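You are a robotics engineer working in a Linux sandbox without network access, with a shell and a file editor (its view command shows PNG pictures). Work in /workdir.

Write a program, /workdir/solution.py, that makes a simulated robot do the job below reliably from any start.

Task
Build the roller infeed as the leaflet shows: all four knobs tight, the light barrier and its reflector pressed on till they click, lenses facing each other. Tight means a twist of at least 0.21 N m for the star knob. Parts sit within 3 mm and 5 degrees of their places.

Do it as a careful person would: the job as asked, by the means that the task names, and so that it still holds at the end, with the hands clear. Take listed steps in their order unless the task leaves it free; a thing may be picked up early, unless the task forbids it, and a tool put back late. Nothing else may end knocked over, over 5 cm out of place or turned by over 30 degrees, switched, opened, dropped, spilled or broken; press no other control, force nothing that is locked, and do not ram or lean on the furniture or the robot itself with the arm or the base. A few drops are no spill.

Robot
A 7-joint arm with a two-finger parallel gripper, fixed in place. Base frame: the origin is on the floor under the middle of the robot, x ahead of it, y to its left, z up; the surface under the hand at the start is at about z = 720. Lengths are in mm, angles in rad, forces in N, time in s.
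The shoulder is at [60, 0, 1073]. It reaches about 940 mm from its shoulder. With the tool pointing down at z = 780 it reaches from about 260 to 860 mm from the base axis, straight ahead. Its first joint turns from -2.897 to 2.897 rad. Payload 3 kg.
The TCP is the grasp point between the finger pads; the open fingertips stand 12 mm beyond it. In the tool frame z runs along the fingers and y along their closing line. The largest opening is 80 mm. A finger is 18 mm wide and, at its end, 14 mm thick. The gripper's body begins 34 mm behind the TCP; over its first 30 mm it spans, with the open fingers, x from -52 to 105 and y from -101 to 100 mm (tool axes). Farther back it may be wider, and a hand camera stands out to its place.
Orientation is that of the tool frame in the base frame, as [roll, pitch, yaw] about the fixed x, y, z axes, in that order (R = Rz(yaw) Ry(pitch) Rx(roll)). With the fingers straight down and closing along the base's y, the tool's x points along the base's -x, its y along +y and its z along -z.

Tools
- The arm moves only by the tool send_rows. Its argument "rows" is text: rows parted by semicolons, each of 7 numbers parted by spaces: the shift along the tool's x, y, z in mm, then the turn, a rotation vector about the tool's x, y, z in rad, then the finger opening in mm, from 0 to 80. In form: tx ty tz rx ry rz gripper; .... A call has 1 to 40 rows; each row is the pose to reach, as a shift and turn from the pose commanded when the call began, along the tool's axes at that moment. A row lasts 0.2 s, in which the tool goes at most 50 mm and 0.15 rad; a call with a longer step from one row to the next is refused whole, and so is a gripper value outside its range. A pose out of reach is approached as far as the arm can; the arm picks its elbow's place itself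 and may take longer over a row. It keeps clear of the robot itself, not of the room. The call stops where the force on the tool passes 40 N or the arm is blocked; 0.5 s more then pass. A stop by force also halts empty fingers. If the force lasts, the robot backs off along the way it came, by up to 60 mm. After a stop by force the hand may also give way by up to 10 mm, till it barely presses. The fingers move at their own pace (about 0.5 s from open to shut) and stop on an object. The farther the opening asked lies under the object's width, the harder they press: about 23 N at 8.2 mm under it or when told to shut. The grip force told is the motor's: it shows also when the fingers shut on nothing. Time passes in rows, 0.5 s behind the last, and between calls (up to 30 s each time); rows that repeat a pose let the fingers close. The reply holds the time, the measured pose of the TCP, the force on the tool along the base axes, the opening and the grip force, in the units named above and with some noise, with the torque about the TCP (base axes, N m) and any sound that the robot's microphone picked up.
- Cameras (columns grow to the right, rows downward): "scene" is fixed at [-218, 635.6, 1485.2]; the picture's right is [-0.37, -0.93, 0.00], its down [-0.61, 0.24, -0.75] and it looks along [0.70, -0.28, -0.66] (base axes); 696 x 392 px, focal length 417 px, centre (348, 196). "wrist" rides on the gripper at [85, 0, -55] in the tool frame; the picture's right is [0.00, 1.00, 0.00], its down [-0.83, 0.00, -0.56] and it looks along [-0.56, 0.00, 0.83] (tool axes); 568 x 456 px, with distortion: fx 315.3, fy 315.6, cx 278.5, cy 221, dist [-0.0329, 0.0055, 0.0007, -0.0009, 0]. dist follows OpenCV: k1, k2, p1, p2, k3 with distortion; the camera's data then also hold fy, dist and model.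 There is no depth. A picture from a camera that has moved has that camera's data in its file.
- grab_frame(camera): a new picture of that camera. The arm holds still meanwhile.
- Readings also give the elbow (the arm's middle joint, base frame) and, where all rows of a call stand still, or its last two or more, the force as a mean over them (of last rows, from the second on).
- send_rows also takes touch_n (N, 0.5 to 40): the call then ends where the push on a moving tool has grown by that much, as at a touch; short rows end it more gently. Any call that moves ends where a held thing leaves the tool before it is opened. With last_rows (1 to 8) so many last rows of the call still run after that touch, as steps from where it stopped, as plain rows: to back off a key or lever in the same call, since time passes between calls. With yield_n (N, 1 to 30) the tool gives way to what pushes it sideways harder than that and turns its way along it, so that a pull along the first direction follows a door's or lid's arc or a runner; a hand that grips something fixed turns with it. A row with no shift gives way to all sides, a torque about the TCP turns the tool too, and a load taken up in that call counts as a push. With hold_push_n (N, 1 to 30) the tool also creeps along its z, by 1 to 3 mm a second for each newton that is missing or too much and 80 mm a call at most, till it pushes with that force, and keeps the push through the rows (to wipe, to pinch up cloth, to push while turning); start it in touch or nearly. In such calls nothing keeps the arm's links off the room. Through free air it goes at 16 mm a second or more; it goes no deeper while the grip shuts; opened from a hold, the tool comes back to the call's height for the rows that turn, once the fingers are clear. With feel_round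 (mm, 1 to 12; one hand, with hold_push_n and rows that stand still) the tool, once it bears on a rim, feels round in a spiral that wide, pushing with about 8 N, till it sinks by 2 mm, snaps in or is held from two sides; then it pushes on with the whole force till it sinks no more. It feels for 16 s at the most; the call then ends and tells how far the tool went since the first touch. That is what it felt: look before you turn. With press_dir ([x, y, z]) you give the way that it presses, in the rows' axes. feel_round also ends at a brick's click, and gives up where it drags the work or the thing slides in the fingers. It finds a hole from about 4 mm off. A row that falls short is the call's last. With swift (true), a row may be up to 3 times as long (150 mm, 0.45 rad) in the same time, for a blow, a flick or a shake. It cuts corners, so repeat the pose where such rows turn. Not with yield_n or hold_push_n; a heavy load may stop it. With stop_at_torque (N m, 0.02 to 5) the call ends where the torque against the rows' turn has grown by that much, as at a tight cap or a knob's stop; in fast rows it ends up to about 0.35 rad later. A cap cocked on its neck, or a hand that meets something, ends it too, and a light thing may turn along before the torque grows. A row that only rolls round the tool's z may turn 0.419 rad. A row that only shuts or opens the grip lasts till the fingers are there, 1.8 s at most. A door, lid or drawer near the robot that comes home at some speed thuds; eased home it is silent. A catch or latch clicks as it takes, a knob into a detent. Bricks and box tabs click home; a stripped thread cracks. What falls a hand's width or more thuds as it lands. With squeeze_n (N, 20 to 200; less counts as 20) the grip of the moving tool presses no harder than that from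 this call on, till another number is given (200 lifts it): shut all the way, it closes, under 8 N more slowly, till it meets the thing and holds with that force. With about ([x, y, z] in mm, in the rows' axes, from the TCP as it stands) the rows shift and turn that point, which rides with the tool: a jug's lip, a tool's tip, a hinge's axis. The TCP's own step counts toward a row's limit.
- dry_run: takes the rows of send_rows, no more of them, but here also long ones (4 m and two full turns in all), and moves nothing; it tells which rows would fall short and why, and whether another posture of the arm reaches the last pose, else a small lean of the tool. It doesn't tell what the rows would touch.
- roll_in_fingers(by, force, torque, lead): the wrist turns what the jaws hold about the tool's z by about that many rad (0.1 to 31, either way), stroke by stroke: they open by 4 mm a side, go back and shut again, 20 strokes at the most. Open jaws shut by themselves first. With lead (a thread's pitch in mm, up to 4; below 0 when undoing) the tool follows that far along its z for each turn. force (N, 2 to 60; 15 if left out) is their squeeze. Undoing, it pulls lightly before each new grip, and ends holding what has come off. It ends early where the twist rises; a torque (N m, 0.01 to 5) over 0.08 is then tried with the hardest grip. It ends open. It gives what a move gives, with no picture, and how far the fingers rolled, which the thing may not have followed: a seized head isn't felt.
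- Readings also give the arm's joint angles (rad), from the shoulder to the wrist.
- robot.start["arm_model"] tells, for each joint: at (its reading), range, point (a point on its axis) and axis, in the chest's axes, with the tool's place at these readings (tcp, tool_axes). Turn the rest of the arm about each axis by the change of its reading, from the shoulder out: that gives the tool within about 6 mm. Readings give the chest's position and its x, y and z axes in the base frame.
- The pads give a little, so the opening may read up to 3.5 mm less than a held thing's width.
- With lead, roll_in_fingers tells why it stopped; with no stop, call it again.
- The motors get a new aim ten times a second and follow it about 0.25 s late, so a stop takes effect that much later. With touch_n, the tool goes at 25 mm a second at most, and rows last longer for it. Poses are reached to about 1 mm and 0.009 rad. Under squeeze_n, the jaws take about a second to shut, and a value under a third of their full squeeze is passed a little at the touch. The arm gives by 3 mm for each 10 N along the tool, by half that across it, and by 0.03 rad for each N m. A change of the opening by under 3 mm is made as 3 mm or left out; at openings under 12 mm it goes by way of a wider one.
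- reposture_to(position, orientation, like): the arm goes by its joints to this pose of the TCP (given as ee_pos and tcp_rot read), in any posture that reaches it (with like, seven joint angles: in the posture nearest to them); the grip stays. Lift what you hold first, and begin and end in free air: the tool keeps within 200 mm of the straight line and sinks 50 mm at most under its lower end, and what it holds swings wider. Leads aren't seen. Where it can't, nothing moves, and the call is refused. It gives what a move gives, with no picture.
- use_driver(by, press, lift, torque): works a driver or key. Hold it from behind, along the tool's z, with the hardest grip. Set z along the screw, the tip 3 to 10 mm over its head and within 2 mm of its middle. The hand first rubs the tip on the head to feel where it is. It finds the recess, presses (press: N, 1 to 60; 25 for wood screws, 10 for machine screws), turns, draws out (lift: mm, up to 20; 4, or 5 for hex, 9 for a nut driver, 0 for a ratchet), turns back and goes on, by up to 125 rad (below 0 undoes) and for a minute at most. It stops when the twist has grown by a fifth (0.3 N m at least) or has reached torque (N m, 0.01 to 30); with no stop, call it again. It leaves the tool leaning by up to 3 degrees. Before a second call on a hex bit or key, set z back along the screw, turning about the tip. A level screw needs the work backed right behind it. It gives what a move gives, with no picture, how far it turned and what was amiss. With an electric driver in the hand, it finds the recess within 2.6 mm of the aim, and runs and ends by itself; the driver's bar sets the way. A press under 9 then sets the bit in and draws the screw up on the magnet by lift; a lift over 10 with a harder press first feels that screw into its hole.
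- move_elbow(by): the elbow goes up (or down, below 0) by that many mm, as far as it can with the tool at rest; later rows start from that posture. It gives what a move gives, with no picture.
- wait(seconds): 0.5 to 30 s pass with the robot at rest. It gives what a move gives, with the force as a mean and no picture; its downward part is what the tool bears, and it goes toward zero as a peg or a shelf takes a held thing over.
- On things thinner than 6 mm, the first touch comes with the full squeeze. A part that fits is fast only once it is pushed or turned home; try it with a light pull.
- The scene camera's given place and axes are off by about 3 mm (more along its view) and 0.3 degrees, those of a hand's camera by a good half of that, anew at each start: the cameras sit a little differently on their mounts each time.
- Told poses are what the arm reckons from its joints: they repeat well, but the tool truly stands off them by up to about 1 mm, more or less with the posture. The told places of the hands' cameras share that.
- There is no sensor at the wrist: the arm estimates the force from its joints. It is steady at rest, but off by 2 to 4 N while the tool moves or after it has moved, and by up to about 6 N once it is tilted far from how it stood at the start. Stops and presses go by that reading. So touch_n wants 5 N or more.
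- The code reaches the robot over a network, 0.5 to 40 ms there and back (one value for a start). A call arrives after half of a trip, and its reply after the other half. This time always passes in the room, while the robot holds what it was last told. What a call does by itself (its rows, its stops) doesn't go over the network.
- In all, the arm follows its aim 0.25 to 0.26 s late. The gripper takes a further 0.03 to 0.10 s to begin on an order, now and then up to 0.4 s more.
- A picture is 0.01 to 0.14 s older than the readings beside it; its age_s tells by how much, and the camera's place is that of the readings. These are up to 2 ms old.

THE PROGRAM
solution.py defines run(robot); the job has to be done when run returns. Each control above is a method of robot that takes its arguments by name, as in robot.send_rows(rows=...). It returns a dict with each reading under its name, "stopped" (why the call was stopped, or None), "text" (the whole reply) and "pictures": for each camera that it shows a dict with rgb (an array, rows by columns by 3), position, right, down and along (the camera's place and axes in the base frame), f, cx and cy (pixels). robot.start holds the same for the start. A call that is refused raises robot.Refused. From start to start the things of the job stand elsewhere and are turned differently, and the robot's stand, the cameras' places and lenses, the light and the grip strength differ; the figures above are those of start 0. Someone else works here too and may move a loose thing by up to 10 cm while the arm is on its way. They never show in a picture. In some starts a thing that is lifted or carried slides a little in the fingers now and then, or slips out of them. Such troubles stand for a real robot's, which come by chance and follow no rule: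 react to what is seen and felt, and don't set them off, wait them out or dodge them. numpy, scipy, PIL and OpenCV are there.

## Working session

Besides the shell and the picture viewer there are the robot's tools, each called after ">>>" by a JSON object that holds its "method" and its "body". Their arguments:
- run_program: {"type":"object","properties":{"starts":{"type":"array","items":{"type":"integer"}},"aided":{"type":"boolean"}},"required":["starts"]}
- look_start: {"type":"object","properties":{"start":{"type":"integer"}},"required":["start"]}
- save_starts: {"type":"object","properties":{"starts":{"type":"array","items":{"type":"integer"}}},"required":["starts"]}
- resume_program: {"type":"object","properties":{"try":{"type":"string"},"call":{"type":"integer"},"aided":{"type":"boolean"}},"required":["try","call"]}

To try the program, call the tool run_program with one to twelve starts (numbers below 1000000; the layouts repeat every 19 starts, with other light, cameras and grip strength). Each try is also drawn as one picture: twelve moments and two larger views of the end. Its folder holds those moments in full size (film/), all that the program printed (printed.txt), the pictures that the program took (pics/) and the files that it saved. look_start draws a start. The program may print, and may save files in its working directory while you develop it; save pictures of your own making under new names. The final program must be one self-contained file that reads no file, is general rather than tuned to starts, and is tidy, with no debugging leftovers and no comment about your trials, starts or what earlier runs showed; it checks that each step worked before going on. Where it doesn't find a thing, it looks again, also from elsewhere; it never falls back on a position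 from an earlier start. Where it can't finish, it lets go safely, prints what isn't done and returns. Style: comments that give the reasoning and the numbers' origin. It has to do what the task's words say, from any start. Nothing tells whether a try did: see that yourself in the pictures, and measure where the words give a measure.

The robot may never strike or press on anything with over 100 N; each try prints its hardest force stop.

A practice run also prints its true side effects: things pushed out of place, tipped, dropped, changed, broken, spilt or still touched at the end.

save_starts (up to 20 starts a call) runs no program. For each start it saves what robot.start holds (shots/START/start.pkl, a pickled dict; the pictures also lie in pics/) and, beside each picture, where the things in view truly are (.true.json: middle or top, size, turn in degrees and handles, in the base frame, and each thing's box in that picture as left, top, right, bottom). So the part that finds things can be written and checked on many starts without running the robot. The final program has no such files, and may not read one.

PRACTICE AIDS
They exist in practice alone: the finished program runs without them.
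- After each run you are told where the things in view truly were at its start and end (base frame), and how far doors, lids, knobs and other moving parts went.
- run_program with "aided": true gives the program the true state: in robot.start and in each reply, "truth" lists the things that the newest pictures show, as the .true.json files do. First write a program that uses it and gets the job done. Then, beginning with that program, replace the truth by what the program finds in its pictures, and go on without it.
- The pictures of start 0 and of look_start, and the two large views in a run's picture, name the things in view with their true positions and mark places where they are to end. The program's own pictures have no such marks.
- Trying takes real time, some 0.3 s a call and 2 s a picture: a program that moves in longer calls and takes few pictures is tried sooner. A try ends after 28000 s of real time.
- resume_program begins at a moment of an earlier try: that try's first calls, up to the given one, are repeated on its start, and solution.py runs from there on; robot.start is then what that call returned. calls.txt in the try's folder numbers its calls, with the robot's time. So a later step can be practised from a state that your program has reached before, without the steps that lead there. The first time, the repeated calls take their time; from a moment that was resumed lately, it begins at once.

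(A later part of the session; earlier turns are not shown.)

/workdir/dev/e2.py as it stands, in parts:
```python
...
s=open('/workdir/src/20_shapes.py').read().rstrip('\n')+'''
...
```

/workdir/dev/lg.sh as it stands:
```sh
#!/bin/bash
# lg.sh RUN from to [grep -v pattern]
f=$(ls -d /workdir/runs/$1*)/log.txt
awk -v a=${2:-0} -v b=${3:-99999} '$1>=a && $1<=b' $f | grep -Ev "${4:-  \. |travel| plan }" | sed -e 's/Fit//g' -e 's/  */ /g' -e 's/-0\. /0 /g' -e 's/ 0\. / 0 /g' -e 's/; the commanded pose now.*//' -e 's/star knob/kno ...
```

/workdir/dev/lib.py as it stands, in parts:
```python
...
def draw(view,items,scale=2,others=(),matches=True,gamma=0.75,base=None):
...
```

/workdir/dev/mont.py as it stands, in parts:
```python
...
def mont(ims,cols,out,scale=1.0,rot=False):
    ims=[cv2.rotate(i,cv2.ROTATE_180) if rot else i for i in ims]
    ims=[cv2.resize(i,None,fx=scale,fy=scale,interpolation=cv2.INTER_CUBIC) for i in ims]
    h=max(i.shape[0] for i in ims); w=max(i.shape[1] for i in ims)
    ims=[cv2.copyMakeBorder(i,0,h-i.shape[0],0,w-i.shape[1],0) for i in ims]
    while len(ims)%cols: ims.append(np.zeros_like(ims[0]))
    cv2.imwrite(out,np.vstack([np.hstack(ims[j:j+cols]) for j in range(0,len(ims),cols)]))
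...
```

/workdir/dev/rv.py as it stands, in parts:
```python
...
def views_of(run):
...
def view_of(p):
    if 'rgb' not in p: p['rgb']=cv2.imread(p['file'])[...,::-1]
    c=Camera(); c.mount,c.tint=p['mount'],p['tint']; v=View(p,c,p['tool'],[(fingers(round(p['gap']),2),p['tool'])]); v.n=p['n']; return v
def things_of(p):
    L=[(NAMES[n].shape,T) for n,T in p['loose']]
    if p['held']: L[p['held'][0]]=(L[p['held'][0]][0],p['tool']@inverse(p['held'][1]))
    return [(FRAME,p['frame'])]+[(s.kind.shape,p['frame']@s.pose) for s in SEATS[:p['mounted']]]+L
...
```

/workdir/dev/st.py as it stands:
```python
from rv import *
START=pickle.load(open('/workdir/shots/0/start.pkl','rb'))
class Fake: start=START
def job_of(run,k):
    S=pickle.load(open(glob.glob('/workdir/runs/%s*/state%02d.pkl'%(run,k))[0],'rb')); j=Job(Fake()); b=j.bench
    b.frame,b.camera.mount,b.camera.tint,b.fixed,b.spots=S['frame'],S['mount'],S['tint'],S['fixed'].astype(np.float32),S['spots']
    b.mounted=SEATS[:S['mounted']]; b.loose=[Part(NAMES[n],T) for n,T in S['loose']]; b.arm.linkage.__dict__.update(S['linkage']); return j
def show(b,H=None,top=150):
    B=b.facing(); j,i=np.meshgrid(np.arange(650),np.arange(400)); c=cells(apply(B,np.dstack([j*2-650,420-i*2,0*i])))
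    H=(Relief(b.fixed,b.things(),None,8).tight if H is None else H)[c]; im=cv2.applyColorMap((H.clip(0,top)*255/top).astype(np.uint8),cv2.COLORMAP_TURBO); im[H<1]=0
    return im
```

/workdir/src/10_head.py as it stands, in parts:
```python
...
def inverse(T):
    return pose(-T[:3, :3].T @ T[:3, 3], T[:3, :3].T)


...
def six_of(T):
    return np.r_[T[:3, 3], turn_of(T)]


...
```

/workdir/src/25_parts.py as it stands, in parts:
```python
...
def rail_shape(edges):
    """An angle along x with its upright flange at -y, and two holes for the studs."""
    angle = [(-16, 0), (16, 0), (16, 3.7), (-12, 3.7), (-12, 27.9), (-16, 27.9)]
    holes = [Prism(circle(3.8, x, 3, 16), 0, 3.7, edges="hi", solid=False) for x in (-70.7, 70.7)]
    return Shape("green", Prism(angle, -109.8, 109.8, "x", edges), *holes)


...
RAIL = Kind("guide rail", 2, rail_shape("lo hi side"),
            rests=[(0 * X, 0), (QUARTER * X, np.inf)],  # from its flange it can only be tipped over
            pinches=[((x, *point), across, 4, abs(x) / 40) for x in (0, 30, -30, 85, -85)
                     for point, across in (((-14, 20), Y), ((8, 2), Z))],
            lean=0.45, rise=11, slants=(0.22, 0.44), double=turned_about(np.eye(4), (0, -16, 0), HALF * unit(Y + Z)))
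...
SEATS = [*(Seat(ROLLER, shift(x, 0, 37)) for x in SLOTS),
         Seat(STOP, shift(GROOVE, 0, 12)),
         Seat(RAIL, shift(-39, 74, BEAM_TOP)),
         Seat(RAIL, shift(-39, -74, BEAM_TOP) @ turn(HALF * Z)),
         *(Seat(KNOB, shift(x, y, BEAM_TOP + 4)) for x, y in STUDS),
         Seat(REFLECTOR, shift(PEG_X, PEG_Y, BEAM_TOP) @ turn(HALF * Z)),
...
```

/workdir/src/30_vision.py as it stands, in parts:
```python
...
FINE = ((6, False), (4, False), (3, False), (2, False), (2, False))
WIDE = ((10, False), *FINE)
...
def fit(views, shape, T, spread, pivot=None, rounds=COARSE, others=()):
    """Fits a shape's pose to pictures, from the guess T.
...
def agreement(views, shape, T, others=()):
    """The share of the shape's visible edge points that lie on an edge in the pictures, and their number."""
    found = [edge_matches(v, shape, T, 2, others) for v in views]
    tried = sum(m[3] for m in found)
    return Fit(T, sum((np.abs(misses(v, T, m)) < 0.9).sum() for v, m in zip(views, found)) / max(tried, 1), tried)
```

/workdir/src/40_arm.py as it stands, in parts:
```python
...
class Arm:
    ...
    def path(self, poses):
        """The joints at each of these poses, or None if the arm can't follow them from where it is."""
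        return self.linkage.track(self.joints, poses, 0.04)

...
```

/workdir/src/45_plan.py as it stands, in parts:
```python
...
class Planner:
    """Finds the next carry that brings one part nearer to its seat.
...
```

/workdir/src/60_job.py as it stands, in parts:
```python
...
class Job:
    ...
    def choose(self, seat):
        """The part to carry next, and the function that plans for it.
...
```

```bash
cd /workdir; ls runs/050_start151 2>/dev/null | head; tail -3 runs/050_start151/log.txt | cut -c1-200; n=$(grep "FILL seat7" runs/050_start153/log.txt | awk '{print $1}'); W=230 dev/lg.sh 050_start153 $n $((n+62)) " plan |confirm \[(knob|star|refl|light)" | cut -c1-230 | head -120
```

```text
log.txt
pics
printed.txt
solution.py
state00.pkl
state01.pkl
state02.pkl
state03.pkl
state04.pkl
state05.pkl
 266  465  479 travel [[ 490.77  211.75 1080.      0.71   -3.06   -0.  ] guide rail@[604.7 476.2 849.6] [[ 85.   -14.    28.     0.     3.14   0.  ] [ 85.17 -13.52  27.7    0.    -3.14  -0.  ] 4 3.12]
 268  467  481   . send 11  [374.8, 362.7, 1079.7] F [1.0, -1.3, -1.7] Tz 0.1 gap 3.5 q3 0.18 
 268  467  481 travel [[ 374.3   362.79 1080.      1.31   -2.86   -0.  ] guide rail@[604.7 476.2 849.6] [[ 85.   -14.    28.     0.     3.14   0.  ] [ 85.17 -13.52  27.7    0.    -3.14  -0.  ] 4 3.12]
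175 confirm [end stop@[ 601.7 -168.8 765. ] [v175]] -> True [(0.93/255) (0.91/256)]x13 moved [-0.61 -0.33 0 0 0 0 ] truth off [ 1.7 -0.8 0 ] yaw 89.0 tilt 0
175 === FILL seat7 guide rail
176 . send 16 [429.3, 2.6, 838.5] F [0.0, -0.9, 0.7] Tz -0.07 gap 34.0 q3 0.43 
176 travel [[428.76 2.25 837.61 2.32 -2.07 0.05]]  err [-0.25 -0.5 -0.5 -1.8 -2.96 4.5 ]
177 . repo 1 [428.6, 2.2, 838.6] F [0.1, -0.2, 0.4] Tz -0.05 gap 34.0 q3 0.42 
178 . send 3 [428.6, 2.2, 838.6] F [0.1, -0.3, 0.4] Tz -0.04 gap 79.9 q3 0.42 
179 confirm [guide rail@[426.8 19.9 733.9] [v179]] -> True [(0.85/419) (0.90/403)]x138 moved [ 0.47 0.25 0 0 0 0 ] truth off [ 0.8 -0.1 -0.1] yaw 96.0 tilt 0
180 . send 3 [441.0, 21.7, 776.6] F [0.5, -1.0, 1.1] Tz -0.07 gap 19.6 q3 0.26 
180 travel [[440.72 21.41 777. 2.34 -2.1 0 ]]  err [-0.26 -0.31 0.4 -1.57 3. 2.72]
181 confirm [guide rail@[426.7 19.9 734. ] [v179 v181]] -> True [(0.87/750) (0.87/343)]x138 moved [ 0.03 0.13 0.01 0 0 0 ] truth off [ 0.7 -0.1 0 ] yaw 96.0 tilt 0
182 . send 8 {'touch_n': 8} [441.0, 21.0, 741.9] F [-0.2, -1.4, 0.0] Tz 0.02 gap 19.6 q3 0.09 
183 . send 3 {'squeeze_n': 200} [441.0, 20.9, 741.9] F [-0.7, -1.5, -0.3] Tz -0.03 gap 4.1 q3 0.08 
184 . send 4 {'touch_n': 12} [440.6, 20.9, 755.8] F [0.7, -1.7, -1.1] Tz -0.24 gap 4.1 q3 0.15 
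184 lift [14] -> True 
185 . send 30 [665.7, 9.0, 837.4] F [-0.8, -1.1, -0.3] Tz -0.12 gap 4.1 q3 -0.11 
185 travel [[665.78 10.01 837.23 -2.25 -2.19 0 ] guide rail@[426.7 19.9 734. ] [[ 0 -14. 22. 0 3.14 0 ] [ -0.48 -14. 21.9 0 -3.14 0 ] 4 0.25]]  err [-0.5 -0.05 -0.18 -0.24 -1.32 1.06]
186 see_hold [v186]  [(0.90/255) (0.00/16)]x43 slid [-0.32 0.83 -0.68 0.01 0 0 ] truth off [ 0.4 -1.3 1. ] yaw -92.0 tilt 0
186 frame_in [v186] -> [605.19 -27.2 719.86 0 0 -1.61] [(0.83/682) (0.83/682)]x1 d [-0.64 0.4 -0.1 -1.58 -1.54 -9.05]
187 . send 6 {'touch_n': 15} [666.1, 10.6, 801.6] F [-0.1, -0.9, -1.4] Tz -0.02 gap 4.1 q3 -0.10 
188 see_hold [v188]  [(0.89/254) (0.00/16)]x57 slid [-0.45 -0.09 -0.55 0 0. 0 ] truth off [ 0.8 -1.2 0.9] yaw -92.0 tilt 1
188 frame_in [v188] -> [605.47 -27.57 720.08 0 0 -1.6 ] [(0.77/567) (0.77/567)]x1 d [-0.28 0.7 0.13 -0.7 -0.91 -0.3 ]
189 . send 2 {'touch_n': 15} [665.8, 11.3, 801.4] F [0.2, -0.7, -0.7] Tz -0.05 gap 4.1 q3 -0.10 
190 . send 12 {'touch_n': 6} [666.3, 11.3, 796.9] F [-0.9, 0.6, -0.2] Tz 0.16 gap 4.1 q3 -0.10 stopped in row 6: touch
191 . send 9 {'touch_n': 6} [665.8, 11.2, 787.7] F [-1.3, -1.3, 1.2] Tz 0.0 gap 4.1 q3 -0.10 stopped in row 8: touch
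191 lower [[680.52 9.44 766.03 0 0 -1.6 ] 0]  off [ 0.05 -0.04 1.01 0 0 0 ]
192 . send 3 [665.8, 11.2, 787.7] F [0.0, -1.3, 0.3] Tz -0.05 gap 20.0 q3 -0.10 
193 . send 6 [665.9, 10.3, 822.9] F [0.3, -0.1, 1.1] Tz -0.03 gap 20.0 q3 -0.11 
194 confirm [guide rail@[679.6 28.1 792. ] [v194]] -> True [(0.89/484) (0.96/521)]x134 moved [-18.65 -15.41 25.51 0 -2.18 -2.26] truth off [-0.4 17.1 12. ] yaw -91.0 tilt 0
195 . send 29 [339.0, -113.6, 822.3] F [1.6, -0.4, 2.2] Tz 0.0 gap 20.0 q3 0.42 
195 travel [[ 339.26 -113.56 822.71 -2.08 1.99 0.37]]  err [ 0.16 0.27 0.38 1.44 -0.97 -3.11]
196 . repo 1 [339.1, -113.5, 822.2] F [1.7, -0.5, 2.1] Tz 0.0 gap 20.0 q3 0.42 
197 . send 3 [339.1, -113.5, 822.2] F [1.6, -0.4, 2.1] Tz 0.0 gap 79.5 q3 0.42 
198 confirm [guide rail@[336.7 -57.2 733.9] [v198]] -> True [(0.90/436) (0.89/439)]x138 moved [ 0.13 0.33 0 0 0 0 ] truth off [ 0.7 -0.2 -0.1] yaw 93.0 tilt 0
199 . send 5 [356.3, 28.8, 781.9] F [1.4, -0.2, 0.7] Tz 0.1 gap 20.0 q3 0.43 
199 travel [[356.27 28.71 781.96 2.15 -2.06 -0.23]]  err [-0.09 -0.05 0.05 3.43 -0.91 4.28]
200 confirm [guide rail@[336.7 -57.2 733.9] [v198 v200]] -> False [(0.48/824) (0.00/385)]x138 moved [0. 0 0. 0 0. 0.] truth off [ 4.7 56.8 -0.1] yaw 93.0 tilt 0
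201 . send 6 {'touch_n': 15} [363.6, 29.0, 816.5] F [-0.1, 0.7, -1.2] Tz -0.18 gap 20.0 q3 0.52 
202 . send 26 [340.9, -77.7, 941.1] F [2.9, -0.7, 1.8] Tz 0.08 gap 20.0 q3 0.38 
202 travel [[340.67 -77.58 940.4 -1.76 -2.08 -0.45]]  err [ 0.2 0.21 -0.5 -1.71 -0.96 3.91]
203 . repo 1 [340.1, -77.7, 940.3] F [2.6, -1.4, 1.5] Tz 0.04 gap 20.0 q3 -0.03 
204 . send 3 [340.0, -77.7, 940.3] F [2.6, -1.5, 1.4] Tz 0.03 gap 79.5 q3 -0.03 
206 . send 16 [357.1, -50.7, 940.8] F [0.6, 0.5, -0.1] Tz 0.01 gap 79.5 q3 0.13 
206 travel [[356.58 -51.09 940.4 0.39 -2.62 0.1 ]]  err [-0.34 0.22 -0.5 4.5 -1.97 -2.41]
208 . send 17 [374.9, -139.8, 919.2] F [0.2, -0.4, 1.4] Tz 0.1 gap 79.5 q3 -0.41 
208 travel [[ 374.08 -139.94 918.76 -2.59 1.67 0.13]]  err [ 0.17 -0.5 -0.46 -1.77 -1.96 -1.73]
209 . repo 1 [374.7, -139.7, 919.0] F [0.8, -1.6, 1.1] Tz -0.05 gap 79.5 q3 -0.01 
210 confirm [guide rail@[ 332.7 -115. 734. ] [v205 v207 v210]] -> True [(0.57/894) (0.95/297)]x138 moved [-57.55 6.46 0.01 0 0. 0 ] truth off [ 0.7 -1. 0 ] yaw 93.0 tilt 0
210 review [[v205 v207 v210]]  8
210 find_missing [[v205 v207 v210] [[336.99 -57.35 720. 0 0. 0 ] [480 480 72]]] -> True missing []; last [('light barrier@[ 523.7 -372. 729.8]', array([-0., 1., 0.]), 'truth off [-0.3 -1. -0.2] yaw 57.0 tilt 90')]
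210 search [[336.99 -57.35 733.95]]  
211 . send 5 [334.5, -171.9, 822.0] F [1.8, -1.6, 2.2] Tz -0.07 gap 79.5 q3 -0.17 
211 travel [[ 334.94 -171.24 822.71 -2.08 1.99 0.37]]  err [ 0.5 0.47 0.44 4.5 0.03 -1.59]
212 confirm [guide rail@[ 332.3 -114.7 733.9] [v212]] -> True [(0.91/435) (0.90/441)]x138 moved [ 0.3 0.42 -0.01 0 0 0 ] truth off [ 0.3 -0.7 -0.1] yaw 93.0 tilt 0
213 . send 7 [351.1, -17.0, 781.8] F [-1.0, 0.3, 0.8] Tz 0.04 gap 20.0 q3 -0.12 
213 travel [[351.56 -17.16 782.41 2.05 -1.91 0.05]]  err [-0.35 0.31 0.5 4.5 3.3 2.06]
214 confirm [guide rail@[ 332.3 -114.6 733.9] [v212 v214]] -> True [(0.89/769) (0.91/326)]x138 moved [ 0.15 0.05 -0.01 0 0 0 ] truth off [ 0.3 -0.6 -0.1] yaw 93.0 tilt 0
215 . send 8 {'touch_n': 8} [344.0, -26.2, 749.0] F [-0.8, 1.0, 1.2] Tz 0.07 gap 20.0 q3 -0.19 
216 . send 3 {'squeeze_n': 200} [344.8, -26.0, 749.0] F [-0.5, 1.1, 2.1] Tz 0.03 gap 3.7 q3 -0.18 
217 . send 4 {'touch_n': 12} [343.8, -26.0, 762.8] F [0.5, 0.7, -1.3] Tz -0.15 gap 3.7 q3 -0.16 
217 lift [14] -> True 
218 . send 33 [663.7, -78.2, 865.7] F [1.0, -1.6, 0.9] Tz 0.01 gap 3.7 q3 -0.22 
218 travel [[663.24 -78.23 866.03 -2.11 -2.05 -0.28] guide rail@[ 332.3 -114.6 733.9] [[ 87.59 -16.11 29.43 0.04 -2.86 -0.32] [ 87.79 -14. 29.14 0 -2.88 0 ] 4 3.38]]  err [-0.05 0.46 0.33 -1.47 -1.32 -4.5 ]
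219 see_hold [v219]  [(0.65/254) (0.00/0)]x43 slid [ 0.63 0.85 -2.06 0.02 -0.08 0.01] truth off [ 1.1 -0.2 2.5] yaw -91.0 tilt 5
219 frame_in [v219] -> [605.59 -27.81 720.48 0 0 -1.6 ] [(0.82/724) (0.82/724)]x1 d [0 0.95 0.52 -1.54 -2.6 2.72]
220 . send 9 {'touch_n': 15} [664.1, -77.9, 823.2] F [0.7, -1.7, 3.8] Tz -0.02 gap 3.7 q3 -0.16 stopped in row 8: touch
221 . send 23 [493.9, -288.5, 810.2] F [-0.1, -0.6, -1.2] Tz -0.11 gap 3.7 q3 -0.31 
221 travel [[ 495.93 -288.98 810.94 -2.94 -0.76 -0.52] guide rail@[681. 9.2 808.8] [[ 87.59 -16.11 29.43 0.04 -2.86 -0.32] [ 87.69 -14.79 26.97 0.01 -2.8 -0.04] 4 3.38]]  err [-0.5 -0.5 0.14 -3.16 1.66 2.21]
222 see_hold [v222]  [(0.85/250) (0.00/0)]x57 slid [ 1.4 0.12 0.71 0 0.01 0 ] truth off [ 0.7 -0.3 0.9] yaw -152.0 tilt 2
223 . send 8 {'touch_n': 15} [495.2, -289.3, 754.4] F [0.7, -1.1, -0.5] Tz 0.12 gap 3.7 q3 -0.24 
224 see_hold [v224]  [(0.85/250) (0.00/0)]x57 slid [-0.5 -0.02 0.23 0 0 0 ] truth off [ 1.5 -1.2 1.3] yaw -152.0 tilt 1
225 . send 2 {'touch_n': 15} [494.9, -289.1, 755.7] F [0.2, -1.2, 0.2] Tz 0.08 gap 3.7 q3 -0.24 
226 . send 8 {'touch_n': 6} [494.8, -288.9, 749.1] F [0.9, -0.5, 0.4] Tz -0.08 gap 3.7 q3 -0.24 stopped in row 5: touch
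226 lower [[ 580. -260. 720. 0 0 -2.64] 1.50]  off [-0.24 -0.25 1.76 0 0 0 ]
227 . send 3 [494.9, -288.9, 749.2] F [1.0, -0.3, 0.3] Tz -0.08 gap 20.0 q3 -0.24 
228 . send 6 [484.5, -293.7, 781.8] F [0.5, -0.5, 0.4] Tz -0.13 gap 20.0 q3 -0.28 
229 confirm [guide rail@[ 579.7 -260.3 733.9] [v229]] -> True [(0.81/234) (0.82/238)]x138 moved [ 0.44 0.12 0 0 0 0 ] truth off [ 0.7 -1.3 -0.1] yaw -152.0 tilt 0
230 . send 28 [564.6, -267.6, 837.3] F [-0.1, -1.0, 1.2] Tz -0.07 gap 20.0 q3 -0.14 
230 travel [[ 564.35 -268.28 837.61 0.76 -3. 0.02]]  err [-0.5 0.48 0.29 1.82 4.5 -4.5 ]
231 . send 3 [564.5, -267.7, 837.3] F [-0.1, -1.1, 1.1] Tz -0.06 gap 79.5 q3 -0.14 
232 confirm [guide rail@[ 580.1 -259.7 733.9] [v232]] -> True [(0.84/406) (0.83/406)]x138 moved [-0.65 -0.33 0 0. 0 0 ] truth off [ 1.1 -0.7 -0.1] yaw -152.0 tilt 0
233 . send 4 [499.0, -287.4, 783.1] F [1.0, -0.5, 0.6] Tz 0.13 gap 20.0 q3 -0.10 
233 travel [[ 498.64 -287.78 783. 0.77 -3.05 0 ]]  err [-0.5 0.16 -0.1 1.61 3.98 -4.5 ]
234 confirm [guide rail@[ 580.1 -259.7 734. ] [v232 v234]] -> True [(0.86/662) (0.93/254)]x138 moved [0.03 0.01 0 0. 0 0. ] truth off [ 1.1 -0.7 0 ] yaw -152.0 tilt 0
235 . send 9 {'touch_n': 8} [498.8, -288.3, 748.1] F [1.1, 0.0, 0.8] Tz 0.04 gap 20.0 q3 -0.08 
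236 . send 3 {'squeeze_n': 200} [498.8, -288.3, 748.2] F [1.5, 0.2, 1.1] Tz 0.01 gap 3.7 q3 -0.08 
237 . send 4 {'touch_n': 12} [498.0, -288.5, 762.3] F [0.7, -1.3, -1.1] Tz -0.01 gap 3.7 q3 -0.08 
237 lift [14] -> True 
```

```bash
cd /workdir/dev; cat > t80.py <<'EOF'
from st import *
A=views_of('050_start153'); p=A[194]; v=view_of(p); th=things_of(p); k=[i for i,t in enumerate(th) if t[0] is RAIL.shape and t[1][2,3]>750][0]
T=th[k][1]; others=th[:k]+th[k+1:]
U=[t for t in things_of(A[198]) if t[0] is RAIL.shape and t[1][2,3]>750][0][1]
for name,P in (('given',T),('double',T@RAIL.double)):
    for sp,r in (((1, 1, 0.02, 0.0003, 0.0003, 0.03),FINE[1:]),((8, 8, 4, 0.05, 0.05, 0.3),WIDE)):
        f=fit([v],RAIL.shape,P,sp,rounds=r,others=others); print(name,f[1:],six_of(inverse(P)@f.pose), agreement([v],rail_shape('lo hi'),f.pose,others)[1:])
print(agreement([v],RAIL.shape,U,others)[1:], agreement([v],rail_shape('lo hi'),U,others)[1:])
mont([draw(v,[],1.5),draw(v,[(RAIL.shape,T)],1.5,others),draw(v,[(RAIL.shape,U)],1.5,others)],3,'/workdir/v/a.png')
EOF
python t80.py; tail -5 ../runs/050_start151/log.txt | cut -c1-150; cat ../runs/050_start151/printed.txt; dmesg 2>/dev/null | tail -3
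```

```text
given (np.float64(0.7771260997067448), 341) [-0.11  0.09  0.    0.    0.   -0.  ] (np.float64(0.8928571428571429), 28)
given (np.float64(0.8925619834710744), 484) [-0.47 -0.72  2.27 -0.02  0.02  0.  ] (np.float64(0.7608695652173914), 46)
double (np.float64(0.49696969696969695), 330) [ 0.73  0.    0.25  0.   -0.    0.  ] (np.float64(0.8333333333333334), 12)
double (np.float64(0.9558541266794626), 521) [18.65  9.51  0.59 -0.04 -0.    0.  ] (np.float64(0.8627450980392157), 51)
(np.float64(0.9558541266794626), 521) (np.float64(0.8627450980392157), 51)
 265  462  474   . send 8 {'touch_n': 15} [653.6, 406.2, 821.8] F [-1.0, 0.1, 1.1] Tz 0.05 gap 3.5 q3 -0.09  stopped in row 8: the force on the tool c
 266  465  479   . send 22  [491.2, 211.2, 1079.6] F [0.0, -0.4, -1.5] Tz 0.05 gap 3.5 q3 -0.02 
 266  465  479 travel [[ 490.77  211.75 1080.      0.71   -3.06   -0.  ] guide rail@[604.7 476.2 849.6] [[ 85.   -14.    28.     0.     3.14   0.  ] [
 268  467  481   . send 11  [374.8, 362.7, 1079.7] F [1.0, -1.3, -1.7] Tz 0.1 gap 3.5 q3 0.18 
 268  467  481 travel [[ 374.3   362.79 1080.      1.31   -2.86   -0.  ] guide rail@[604.7 476.2 849.6] [[ 85.   -14.    28.     0.     3.14   0.  ] [
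guide rail: it met something on its way down
guide rail: it met something on its way down
guide rail: it met something on its way down
guide rail: it met something on its way down
guide rail: it met something on its way down
    self.carry(seat)
    ~~~~~~~~~~^^^^^^
  File "solution.py", line 1949, in carry
    planned = self.misses < 5 and self.plan([self.part], own, int(self.misses > 2 or own is not seat))
                                  ~~~~~~~~~^^^^^^^^^^^^^^^^^^^^^^^^^^^^^^^^^^^^^^^^^^^^^^^^^^^^^^^^^^^
  File "solution.py", line 2342, in wrapped
    P.log(name, short(a), '->', short(r), (short(fits[n0:][:1] + fits[n0:][-1:]) + 'x%d' % (len(fits) - n0)) if len(fits) > n0 else '', after(self, a, r, before) if after else ''); del fits[:]
    ~~~~~^^^^^^^^^^^^^^^^^^^^^^^^^^^^^^^^^^^^^^^^^^^^^^^^^^^^^^^^^^^^^^^^^^^^^^^^^^^^^^^^^^^^^^^^^^^^^^^^^^^^^^^^^^^^^^^^^^^^^^^^^^^^^^^^^^^^^^^^^^^^^^^^^^^^^^^^^^^^^^^^^^^^^^^^^^
  File "solution.py", line 2293, in log
    if time.time() - s.t0 > 2400: raise TimeoutError('watchdog')
                                  ^^^^^^^^^^^^^^^^^^^^^^^^^^^^^^
TimeoutError: watchdog

calls 269 real 7818 sim 481 {'grab': 49, 'send': 194, 'repo': 3}
```

View /workdir/v/a.png

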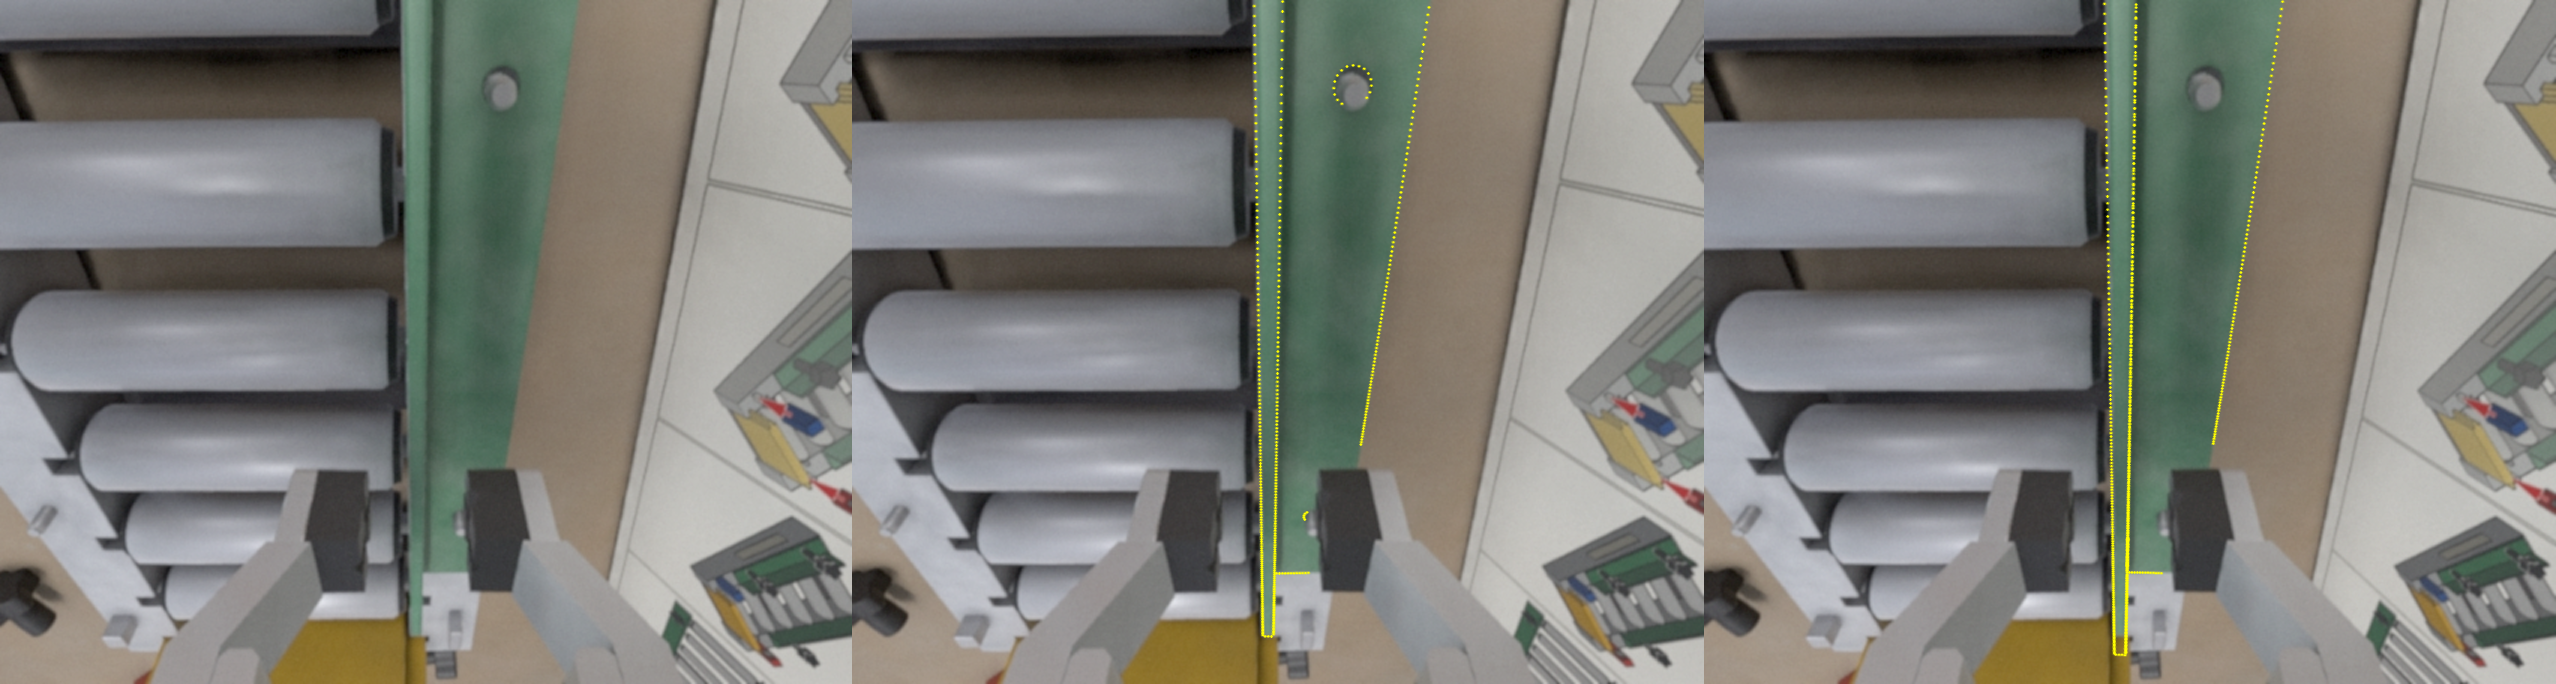

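```bash
ps aux --sort=-%cpu | head -4 | cut -c1-150; cd /workdir; ls -la --time-style=full-iso runs/050_start151/printed.txt runs/050_start150/printed.txt; n=$(grep "FILL seat7" runs/050_start151/log.txt | awk '{print $1}'); awk -v a=$n '$1>=a' runs/050_start151/log.txt | grep -Ev "  \. |travel" | sed -e 's/Fit//g' -e 's/  */ /g' | cut -c1-230 | head -70
```

```text
USER       PID %CPU %MEM    VSZ   RSS TTY      STAT START   TIME COMMAND
root         1  0.4  0.3  68416 15784 ?        S<Ll Dec27   5:20 /process_api --firecracker-init --addr 0.0.0.0:2024 --max-ws-buffer-size 32768 --bloc
root     20331  0.4  0.0      0     0 ?        I    07:02   0:44 [kdamond.0]
-rw-r--r-- 1 agent agent   95 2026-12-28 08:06:02.674436219 +0000 runs/050_start150/printed.txt
-rw-r--r-- 1 agent agent 1191 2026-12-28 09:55:35.082713432 +0000 runs/050_start151/printed.txt
 171 326 298 confirm [end stop@[671.5 293.8 764.7] [v171]] -> True [(0.92/242) (0.95/238)]x13 moved [ 0.86 0.61 0. -0. -0. -0. ] truth off [ 0.5 -0.2 -0.3] yaw 132.0 tilt 0
 171 326 298 === FILL seat7 guide rail
 171 326 298 plan [[] seat7] -> None 
 171 326 298 plan [[guide rail@[459.3 291.4 734. ] guide rail@[420.8 233.2 734. ]] seat7] -> [guide rail@[459.3 291.4 734. ] Move(hold [ 0. -14. 20. 3.14 0. 0. ] w4 take 20 leave 20 goal [604.55 476.67 765.82 -0. 0. -0.83] lean 0 
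 171 326 298 plan [[guide rail@[459.3 291.4 734. ]] seat7] -> [guide rail@[459.3 291.4 734. ] Move(hold [ 0. -14. 20. 3.14 0. 0. ] w4 take 20 leave 20 goal [604.55 476.67 765.82 -0. 0. -0.83] lean 0 SEAT)] 
 174 330 304 confirm [guide rail@[458.7 291.4 733.9] [v174]] -> True [(0.94/412) (0.87/413)]x138 moved [-0.45 -0.36 -0. 0. 0. 0. ] truth off [-0.3 -0.6 -0.1] yaw -42.0 tilt 0
 174 330 304 plan [[guide rail@[458.7 291.4 733.9]] seat7] -> [guide rail@[458.7 291.4 733.9] Move(hold [ 0. -14. 20. 3.14 0. 0. ] w4 take 20 leave 20 goal [604.55 476.67 765.82 -0. 0. -0.83] lean 0 SEAT)] 
 176 334 306 confirm [guide rail@[458.7 291.6 734. ] [v174 v176]] -> True [(0.91/884) (0.95/472)]x138 moved [-0.13 0.11 0. 0. -0. -0. ] truth off [-0.3 -0.4 -0. ] yaw -42.0 tilt 0
 179 336 312 lift [14] -> True 
 181 339 316 see_hold [v181] -> None [(0.91/263) (0.00/8)]x43 slid [-0.43 0.65 -0.53 0. 0. 0. ] truth off [-0.8 0.1 0.6] yaw -47.0 tilt 0
 181 340 316 frame_in [v181] -> [575.36 398.42 719.8 0. 0. -0.83] [(0.87/862) (0.87/862)]x1 d [-0.83 -0.23 -0.11 4.12 0.9 0.1 ]
 183 342 319 see_hold [v183] -> None [(0.93/266) (0.00/7)]x43 slid [ 0.32 -0.16 0.26 -0. -0. -0. ] truth off [-0.8 -0.4 -0.2] yaw -47.0 tilt 0
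 183 343 319 frame_in [v183] -> [575.21 398.31 719.9 0. 0. -0.83] [(0.88/782) (0.88/782)]x1 d [-0.85 -0.41 -0. 1.47 -0.13 0.23]
 185 345 324 lower [[603.6 476.98 765.92 0. 0. -0.83] 0] -> None off [ 0.09 0.43 0.44 -0. -0. -0. ]
 188 349 327 confirm [guide rail@[613.9 464.1 790.9] [v188]] -> True [(0.91/474) (0.94/482)]x134 moved [ 16.43 -14.98 24.31 -0. 2.16 2.27] truth off [ 8.9 -13.9 10.9] yaw -48.0 tilt 0
 188 350 327 plan [[guide rail@[613.9 464.1 790.9]] seat7] -> None 
 188 352 327 plan [[guide rail@[613.9 464.1 790.9] guide rail@[420.8 233.2 734. ]] seat7] -> [guide rail@[420.8 233.2 734. ] Move(hold [ 85. -14. 28. 0. 3.14 0. ] w4 take 20 leave 20 goal [604.55 476.67 765.82 -0. 0. -0.83] lean 0
 188 354 327 plan [[guide rail@[420.8 233.2 734. ]] seat7] -> [guide rail@[420.8 233.2 734. ] Move(hold [ 85. -14. 28. 0. 3.14 0. ] w4 take 20 leave 20 goal [604.55 476.67 765.82 -0. 0. -0.83] lean 0 SEAT)] 
 191 358 334 confirm [guide rail@[420.1 233.2 733.9] [v191]] -> True [(0.74/410) (0.90/407)]x138 moved [ 0.53 0.48 -0. 0. -0. -0. ] truth off [-0.9 -0.8 -0.1] yaw 140.0 tilt 0
 191 361 334 plan [[guide rail@[420.1 233.2 733.9]] seat7] -> [guide rail@[420.1 233.2 733.9] Move(hold [ 85. -14. 28. 0. 3.14 0. ] w4 take 20 leave 20 goal [604.55 476.67 765.82 -0. 0. -0.83] lean 0 SEAT)] 
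 193 364 338 confirm [guide rail@[420.1 233.2 733.9] [v191 v193]] -> True [(0.85/795) (0.79/392)]x138 moved [-0.01 0.01 -0. 0. -0. -0. ] truth off [-0.9 -0.8 -0.1] yaw 140.0 tilt 0
 196 367 343 lift [14] -> True 
 198 372 351 see_hold [v198] -> None [(0.96/320) (0.00/4)]x43 slid [-0.09 -0.38 0. -0. -0. 0. ] truth off [-0.3 -0.6 -0.5] yaw -47.0 tilt 0
 198 373 351 frame_in [v198] -> [576.38 398.81 720.51 -0. -0. -0.83] [(0.90/628) (0.90/628)]x1 d [-0.42 0.78 0.61 0.87 -2.3 0.42]
 199 376 354 plan [[guide rail@[606.8 477.6 807.6]] seat7 0] -> [guide rail@[606.8 477.6 807.6] Move(hold [ 84.95 -13.62 28.2 -0. 3.14 -0. ] w4 take None leave 20 goal [610. 130. 720. 0. 0. 0.21] lean 0 stop)] 
 201 380 360 see_hold [v201] -> None [(0.98/322) (0.00/4)]x43 slid [ 0.17 0.42 -0.17 0. -0. 0. ] truth off [-0.6 -0.4 -0.3] yaw 12.0 tilt 1
 203 382 363 see_hold [v203] -> None [(0.95/321) (1.00/4)]x43 slid [ 0.05 -0.27 -0.21 -0. -0. 0. ] truth off [ 0. -0.8 -0.2] yaw 12.0 tilt 0
 205 384 366 lower [[610. 130. 720. 0. 0. 0.21] 1.50] -> None off [ 0.98 0.5 -0.13 0. -0. 0. ]
 208 386 369 confirm [guide rail@[610.2 130.3 733.9] [v208]] -> True [(0.99/392) (1.00/293)]x138 moved [ 0.29 0.25 -0. -0. -0. 0. ] truth off [-0.8 -0.7 -0.1] yaw 12.0 tilt 0
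 208 387 369 plan [[guide rail@[613.9 464.1 790.9]] seat7] -> None 
 208 388 369 plan [[guide rail@[613.9 464.1 790.9] guide rail@[610.2 130.3 733.9]] seat7] -> [guide rail@[610.2 130.3 733.9] Move(hold [ 85. -14. 28. 0. 3.14 0. ] w4 take 20 leave 20 goal [604.55 476.67 765.82 -0. 0. -0.83] lean 0
 208 390 369 plan [[guide rail@[610.2 130.3 733.9]] seat7] -> [guide rail@[610.2 130.3 733.9] Move(hold [ 85. -14. 28. 0. 3.14 0. ] w4 take 20 leave 20 goal [604.55 476.67 765.82 -0. 0. -0.83] lean 0 SEAT)] 
 212 393 376 confirm [guide rail@[610.3 130.4 733.9] [v212]] -> True [(0.93/411) (0.93/411)]x138 moved [ 0.05 0.1 0. 0. 0. -0. ] truth off [-0.7 -0.6 -0.1] yaw 12.0 tilt 0
 212 394 376 plan [[guide rail@[610.3 130.4 733.9]] seat7] -> [guide rail@[610.3 130.4 733.9] Move(hold [ 85. -14. 28. 0. 3.14 0. ] w4 take 20 leave 20 goal [604.55 476.67 765.82 -0. 0. -0.83] lean 0 SEAT)] 
 214 398 378 confirm [guide rail@[610.4 130.5 734. ] [v212 v214]] -> True [(0.94/703) (0.93/372)]x138 moved [ 0.14 0.07 0.01 0. -0. 0. ] truth off [-0.6 -0.5 -0. ] yaw 12.0 tilt 0
 217 399 384 lift [14] -> True 
 219 403 389 see_hold [v219] -> None [(0.96/323) (0.00/5)]x43 slid [-0.4 -0.56 0.04 -0. -0. 0. ] truth off [ 0.3 -0.8 -0.2] yaw -47.0 tilt 1
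 219 404 389 frame_in [v219] -> [576.25 398.83 720.49 -0. -0. -0.83] [(0.89/624) (0.89/624)]x1 d [-0.53 0.7 0.59 1.02 -2.91 0.68]
 220 408 393 plan [[guide rail@[605.5 478.1 807.7]] seat7 0] -> [guide rail@[605.5 478.1 807.7] Move(hold [ 84.64 -13.44 27.93 -0. 3.14 -0. ] w4 take None leave 20 goal [610. 130. 720. 0. 0. 0.22] lean 0 stop)] 
 222 412 398 see_hold [v222] -> None [(0.97/422) (0.00/4)]x43 slid [ 0.21 0.25 0.27 -0. 0. -0. ] truth off [ 0.1 -0. -0.2] yaw 12.0 tilt 0
 224 415 402 see_hold [v224] -> None [(0.97/422) (0.57/7)]x43 slid [-0.42 0.13 0.2 -0. 0. -0. ] truth off [ 0.4 -0.5 -0. ] yaw 13.0 tilt 0
 226 417 405 lower [[610. 130. 720. 0. 0. 0.22] 1.50] -> None off [ 1.11 -0.18 -0.6 0. -0. 0. ]
 229 419 408 confirm [guide rail@[610.3 129.8 733.9] [v229]] -> True [(0.99/396) (0.98/377)]x138 moved [ 0.19 -0.29 -0. 0. 0. 0. ] truth off [-0.7 -0.2 -0.1] yaw 13.0 tilt 0
 229 420 408 plan [[guide rail@[613.9 464.1 790.9]] seat7] -> None 
 229 420 408 plan [[guide rail@[613.9 464.1 790.9] guide rail@[610.3 129.8 733.9]] seat7] -> [guide rail@[610.3 129.8 733.9] Move(hold [ 85. -14. 28. 0. 3.14 0. ] w4 take 20 leave 20 goal [604.55 476.67 765.82 -0. 0. -0.83] lean 0
 229 421 408 plan [[guide rail@[610.3 129.8 733.9]] seat7] -> [guide rail@[610.3 129.8 733.9] Move(hold [ 85. -14. 28. 0. 3.14 0. ] w4 take 20 leave 20 goal [604.55 476.67 765.82 -0. 0. -0.83] lean 0 SEAT)] 
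 232 424 413 confirm [guide rail@[610.3 129.9 734. ] [v232]] -> True [(0.95/411) (0.95/411)]x138 moved [ 0.08 0.16 0. 0. -0. -0. ] truth off [-0.7 -0.1 -0. ] yaw 13.0 tilt 0
 232 424 413 plan [[guide rail@[610.3 129.9 734. ]] seat7] -> [guide rail@[610.3 129.9 734. ] Move(hold [ 85. -14. 28. 0. 3.14 0. ] w4 take 20 leave 20 goal [604.55 476.67 765.82 -0. 0. -0.83] lean 0 SEAT)] 
 234 427 416 confirm [guide rail@[610.4 129.9 734. ] [v232 v234]] -> True [(0.96/782) (0.98/373)]x138 moved [ 0.07 -0.06 0. 0. -0. -0. ] truth off [-0.6 -0.1 -0. ] yaw 13.0 tilt 0
 237 429 422 lift [14] -> True 
 239 432 427 see_hold [v239] -> None [(0.99/321) (0.00/4)]x43 slid [-0.33 -0.41 0.28 -0. 0. -0. ] truth off [-0.4 -0.4 -0.7] yaw -48.0 tilt 0
 239 433 427 frame_in [v239] -> [576.11 398.78 720.26 -0. -0. -0.83] [(0.89/621) (0.89/621)]x1 d [-0.59 0.57 0.36 0.08 -2.56 0.97]
 240 435 430 plan [[guide rail@[605.5 477.7 807.9]] seat7 0] -> [guide rail@[605.5 477.7 807.9] Move(hold [ 83.99 -13.59 28.58 -0. -3.14 0. ] w4 take None leave 20 goal [610. 130. 720. 0. 0. 0.21] lean 0 stop)] 
 242 438 436 see_hold [v242] -> None [(0.97/319) (0.00/5)]x43 slid [-0.04 0.23 -0.13 0.01 -0. 0. ] truth off [ 0.2 -0.2 0.5] yaw 12.0 tilt 1
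 244 440 439 see_hold [v244] -> None [(0.95/320) (0.00/5)]x43 slid [ 0.32 -0.02 -0.25 -0. -0. 0. ] truth off [-0.4 -0.6 0.1] yaw 12.0 tilt 0
 246 441 440 see_hold [v246] -> None [(0.96/321) (1.00/4)]x43 slid [ 0.12 -0.17 -0.01 0. 0. -0. ] truth off [-0.3 -0.8 0.3] yaw 12.0 tilt 0
 248 443 443 lower [[610. 130. 720. 0. 0. 0.21] 1.50] -> None off [ 0.75 -0.38 -0.06 0. -0. 0. ]
 251 444 446 confirm [guide rail@[610.9 130. 734. ] [v251]] -> True [(0.99/290) (0.99/289)]x138 moved [ 0.85 -0.17 0. 0. -0. 0.01] truth off [-0.1 -1. -0. ] yaw 12.0 tilt 0
 251 445 446 plan [[guide rail@[613.9 464.1 790.9]] seat7] -> None 
 251 445 446 plan [[guide rail@[613.9 464.1 790.9] guide rail@[610.9 130. 734. ]] seat7] -> [guide rail@[610.9 130. 734. ] Move(hold [ 85. -14. 28. 0. 3.14 0. ] w4 take 20 leave 20 goal [604.55 476.67 765.82 -0. 0. -0.83] lean 0 S
 251 446 446 plan [[guide rail@[610.9 130. 734. ]] seat7] -> [guide rail@[610.9 130. 734. ] Move(hold [ 85. -14. 28. 0. 3.14 0. ] w4 take 20 leave 20 goal [604.55 476.67 765.82 -0. 0. -0.83] lean 0 SEAT)] 
 254 448 451 confirm [guide rail@[611. 129.9 734. ] [v254]] -> True [(0.95/409) (0.95/399)]x138 moved [ 0.1 -0.1 -0. 0. 0. 0. ] truth off [-0. -1.1 -0. ] yaw 12.0 tilt 0
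 254 449 451 plan [[guide rail@[611. 129.9 734. ]] seat7] -> [guide rail@[611. 129.9 734. ] Move(hold [ 85. -14. 28. 0. 3.14 0. ] w4 take 20 leave 20 goal [604.55 476.67 765.82 -0. 0. -0.83] lean 0 SEAT)] 
 256 451 454 confirm [guide rail@[611. 129.9 734. ] [v254 v256]] -> True [(0.96/779) (0.99/288)]x138 moved [-0.02 -0.04 -0. 0. -0. -0. ] truth off [-0. -1.1 -0. ] yaw 12.0 tilt 0
 259 453 459 lift [14] -> True 
 261 456 464 see_hold [v261] -> None [(0.99/323) (0.00/4)]x43 slid [-0.05 -0.32 0.15 0. 0. 0. ] truth off [-0.3 -0.7 -0.5] yaw -47.0 tilt 0
 261 456 464 frame_in [v261] -> [576.32 399.02 720.41 -0. -0. -0.83] [(0.88/625) (0.88/625)]x1 d [-0.62 0.88 0.51 1.08 -2.52 0.64]
 262 458 468 plan [[guide rail@[605.6 478.3 808. ]] seat7 0] -> [guide rail@[605.6 478.3 808. ] Move(hold [ 85.43 -13.68 27.85 -0. 3.14 0. ] w4 take None leave 20 goal [604.55 476.67 765.82 -0. 0. -0.83] lean 0 SEAT)] 
 264 460 470 see_hold [v264] -> None [(0.96/321) (0.00/4)]x43 slid [-0.26 -0.16 -0.15 0. -0. 0. ] truth off [-0.3 -0.8 -0.4] yaw -47.0 tilt 0
 264 460 470 frame_in [v264] -> [576.11 398.86 720.53 -0. -0. -0.83] [(0.89/628) (0.89/628)]x1 d [-0.65 0.62 0.63 0.74 -2.67 0.62]
```

```bash
cd /workdir/dev; cat t70.py; tail -30 ../runs/050_start151/log.txt | grep -v "  \. " | cut -c1-200 | tail -8; for d in ../runs/04[5679]* ../runs/050*; do awk -v d=$(basename $d) '{t=$2; if (NR>1 && $4=="plan" && t-p>8) print d, $1, t-p, $5,$6,$7,$8, $(NF-1), $NF; p=t}' $d/log.txt; done | sort -k3 -n -r | head -20
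```

```text
from st import *
import sys,os
# every saved state: is there a plan for the seat's part, and how long does it take
k0=int(sys.argv[1]); n=0; T0=time.time()
for d in sorted(glob.glob('/workdir/runs/04[567]_*'))[k0::2]:
    run=d.split('/')[-1]
    for k in (0,4,5,6,7,8,9,10,11,12,13,14):
        if not os.path.exists(d+'/state%02d.pkl'%k): continue
        j=job_of(run,k); t=time.time(); part,plan=j.choose(SEATS[k]); r=plan(); n+=1
        if not r or time.time()-t>8 or (k<9 and not r[1].seated): print(run,k,part.kind.name,'%.0fs'%(time.time()-t),r and (r[1].seated,r[1].hold.width,r[1].goal[:2,3].round()),flush=True)
print(n,'%.0f'%(time.time()-T0))
 261  456  464 see_hold [v261] -> None [Fit(0.99/323) Fit(0.00/4)]x43 slid [-0.05 -0.32  0.15  0.    0.    0.  ] truth off [-0.3 -0.7 -0.5] yaw -47.0 tilt 0
 261  456  464 frame_in [v261] -> [576.32 399.02 720.41  -0.    -0.    -0.83] [Fit(0.88/625) Fit(0.88/625)]x1 d [-0.62  0.88  0.51  1.08 -2.52  0.64]
 262  458  468 plan [[guide rail@[605.6 478.3 808. ]] seat7 0] -> [guide rail@[605.6 478.3 808. ] Move(hold [ 85.43 -13.68  27.85  -0.     3.14   0.  ] w4 take None leave 20 goal [604.55 476.67 765.82
 263  459  470 travel [[652.04 404.34 863.72   1.27   2.87  -0.  ] guide rail@[605.6 478.3 808. ] [[ 85.   -14.    28.     0.     3.14   0.  ] [ 85.43 -13.68  27.85  -0.     3.14   0.  ] 4 3.12]] -> N
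 264  460  470 see_hold [v264] -> None [Fit(0.96/321) Fit(0.00/4)]x43 slid [-0.26 -0.16 -0.15  0.   -0.    0.  ] truth off [-0.3 -0.8 -0.4] yaw -47.0 tilt 0
 264  460  470 frame_in [v264] -> [576.11 398.86 720.53  -0.    -0.    -0.83] [Fit(0.89/628) Fit(0.89/628)]x1 d [-0.65  0.62  0.63  0.74 -2.67  0.62]
 266  465  479 travel [[ 490.77  211.75 1080.      0.71   -3.06   -0.  ] guide rail@[604.7 476.2 849.6] [[ 85.   -14.    28.     0.     3.14   0.  ] [ 85.17 -13.52  27.7    0.    -3.14  -0.  ] 4 3.12]
 268  467  481 travel [[ 374.3   362.79 1080.      1.31   -2.86   -0.  ] guide rail@[604.7 476.2 849.6] [[ 85.   -14.    28.     0.     3.14   0.  ] [ 85.17 -13.52  27.7    0.    -3.14  -0.  ] 4 3.12]
049_start147 173 898 [[star knob@[620.1 346.2 734.1]] 130. 700.]
047_start135 404 825 [[light barrier@[698.3 367.3 729.8]] [[250. 430.]
045_start116 439 705 [[light barrier@[697.4 368. 729.8]] [[250. 430.]
050_start154 405 686 [[light barrier@[698.9 366.1 729.7]] [[250. 430.]
047_start136 153 352 [[star knob@[624.6 178.2 734.1]] [[310. 400.]
050_start155 157 308 [[star knob@[625.2 179.1 734.1]] [[310. 400.]
046_start128 172 284 [[star knob@[618.9 348.7 734.1]] -20. 1060.]
045_start117 155 279 [[star knob@[624.7 179.3 734.1]] [[310. 400.]
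046_start129 153 255 [[star knob@[515.6 232.8 734.1]] [[190. 730.]
047_start135 52 175 [[] seat0] -> None -> None
045_start116 53 172 [[] seat0] -> None -> None
050_start154 53 161 [[] seat0] -> None -> None
```

```bash
cd /workdir/dev; cat > t81.py <<'EOF'
from st import *
import sys,os
k0=int(sys.argv[1]); R=[]
po,pp,jp=Planner.opening,Planner.plan,Job.plan
class Over(Exception): pass
def opening(s,*a): s.n=getattr(s,'n',0)+1; return po(s,*a)
def plan(s,T,stops,relief,held=None):
    top=not getattr(s,'depth',0); s.depth=getattr(s,'depth',0)+1
    if top: s.n=0; s.m=0; t=time.process_time()
    s.m+=1
    try:
        if s.n>6000: raise Over
        r=pp(s,T,stops,relief,held)
    except Over:
        if not top: raise
        r='over'
    finally: s.depth-=1
    if top:
        R.append((s.kind.name,stops,'over' if r=='over' else bool(r),s.n,s.m,time.process_time()-t))
        if s.n>1500: print(run,k,R[-1],flush=True)
    return None if r=='over' else r
Planner.opening,Planner.plan=opening,plan
T0=time.time()
for d in sorted(glob.glob('/workdir/runs/04[79]_*')+glob.glob('/workdir/runs/050_*'))[k0::2]:
    run=d.split('/')[-1]
    for k in (0,5,6,7,8,9,12,13,14):
        if time.time()-T0>500: break
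        if not os.path.exists(d+'/state%02d.pkl'%k): continue
        j=job_of(run,k); part,plan_=j.choose(SEATS[k])
pickle.dump(R,open('/tmp/R%d.pkl'%k0,'wb'))
ok=np.array([r[3:] for r in R if r[2] is True]); print(len(ok),np.percentile(ok,[50,90,99,100],axis=0))
EOF
export OMP_NUM_THREADS=1 OPENBLAS_NUM_THREADS=1; (timeout 570 python t81.py 0 > /tmp/o0.txt 2>&1 &) ; timeout 570 python t81.py 1 > /tmp/o1.txt 2>&1; sleep 3; cat /tmp/o0.txt /tmp/o1.txt
```

```text
99 [[ 11.     2.     0.05]
 [ 61.6    7.2    0.14]
 [359.18  22.06   0.5 ]
 [368.    25.     0.74]]
```

```bash
sleep 20; cat /tmp/o0.txt; echo; cat /tmp/o1.txt; ps aux | grep t81 | head -3
```

```text
140 [[ 10.     2.     0.05]
 [ 52.4    8.1    0.13]
 [249.67  31.54   0.48]
 [444.    51.     0.79]]

99 [[ 11.     2.     0.05]
 [ 61.6    7.2    0.14]
 [359.18  22.06   0.5 ]
 [368.    25.     0.74]]
agent    17644  0.0  0.0   4320  2652 ?        S    09:57   0:00 grep t81
```

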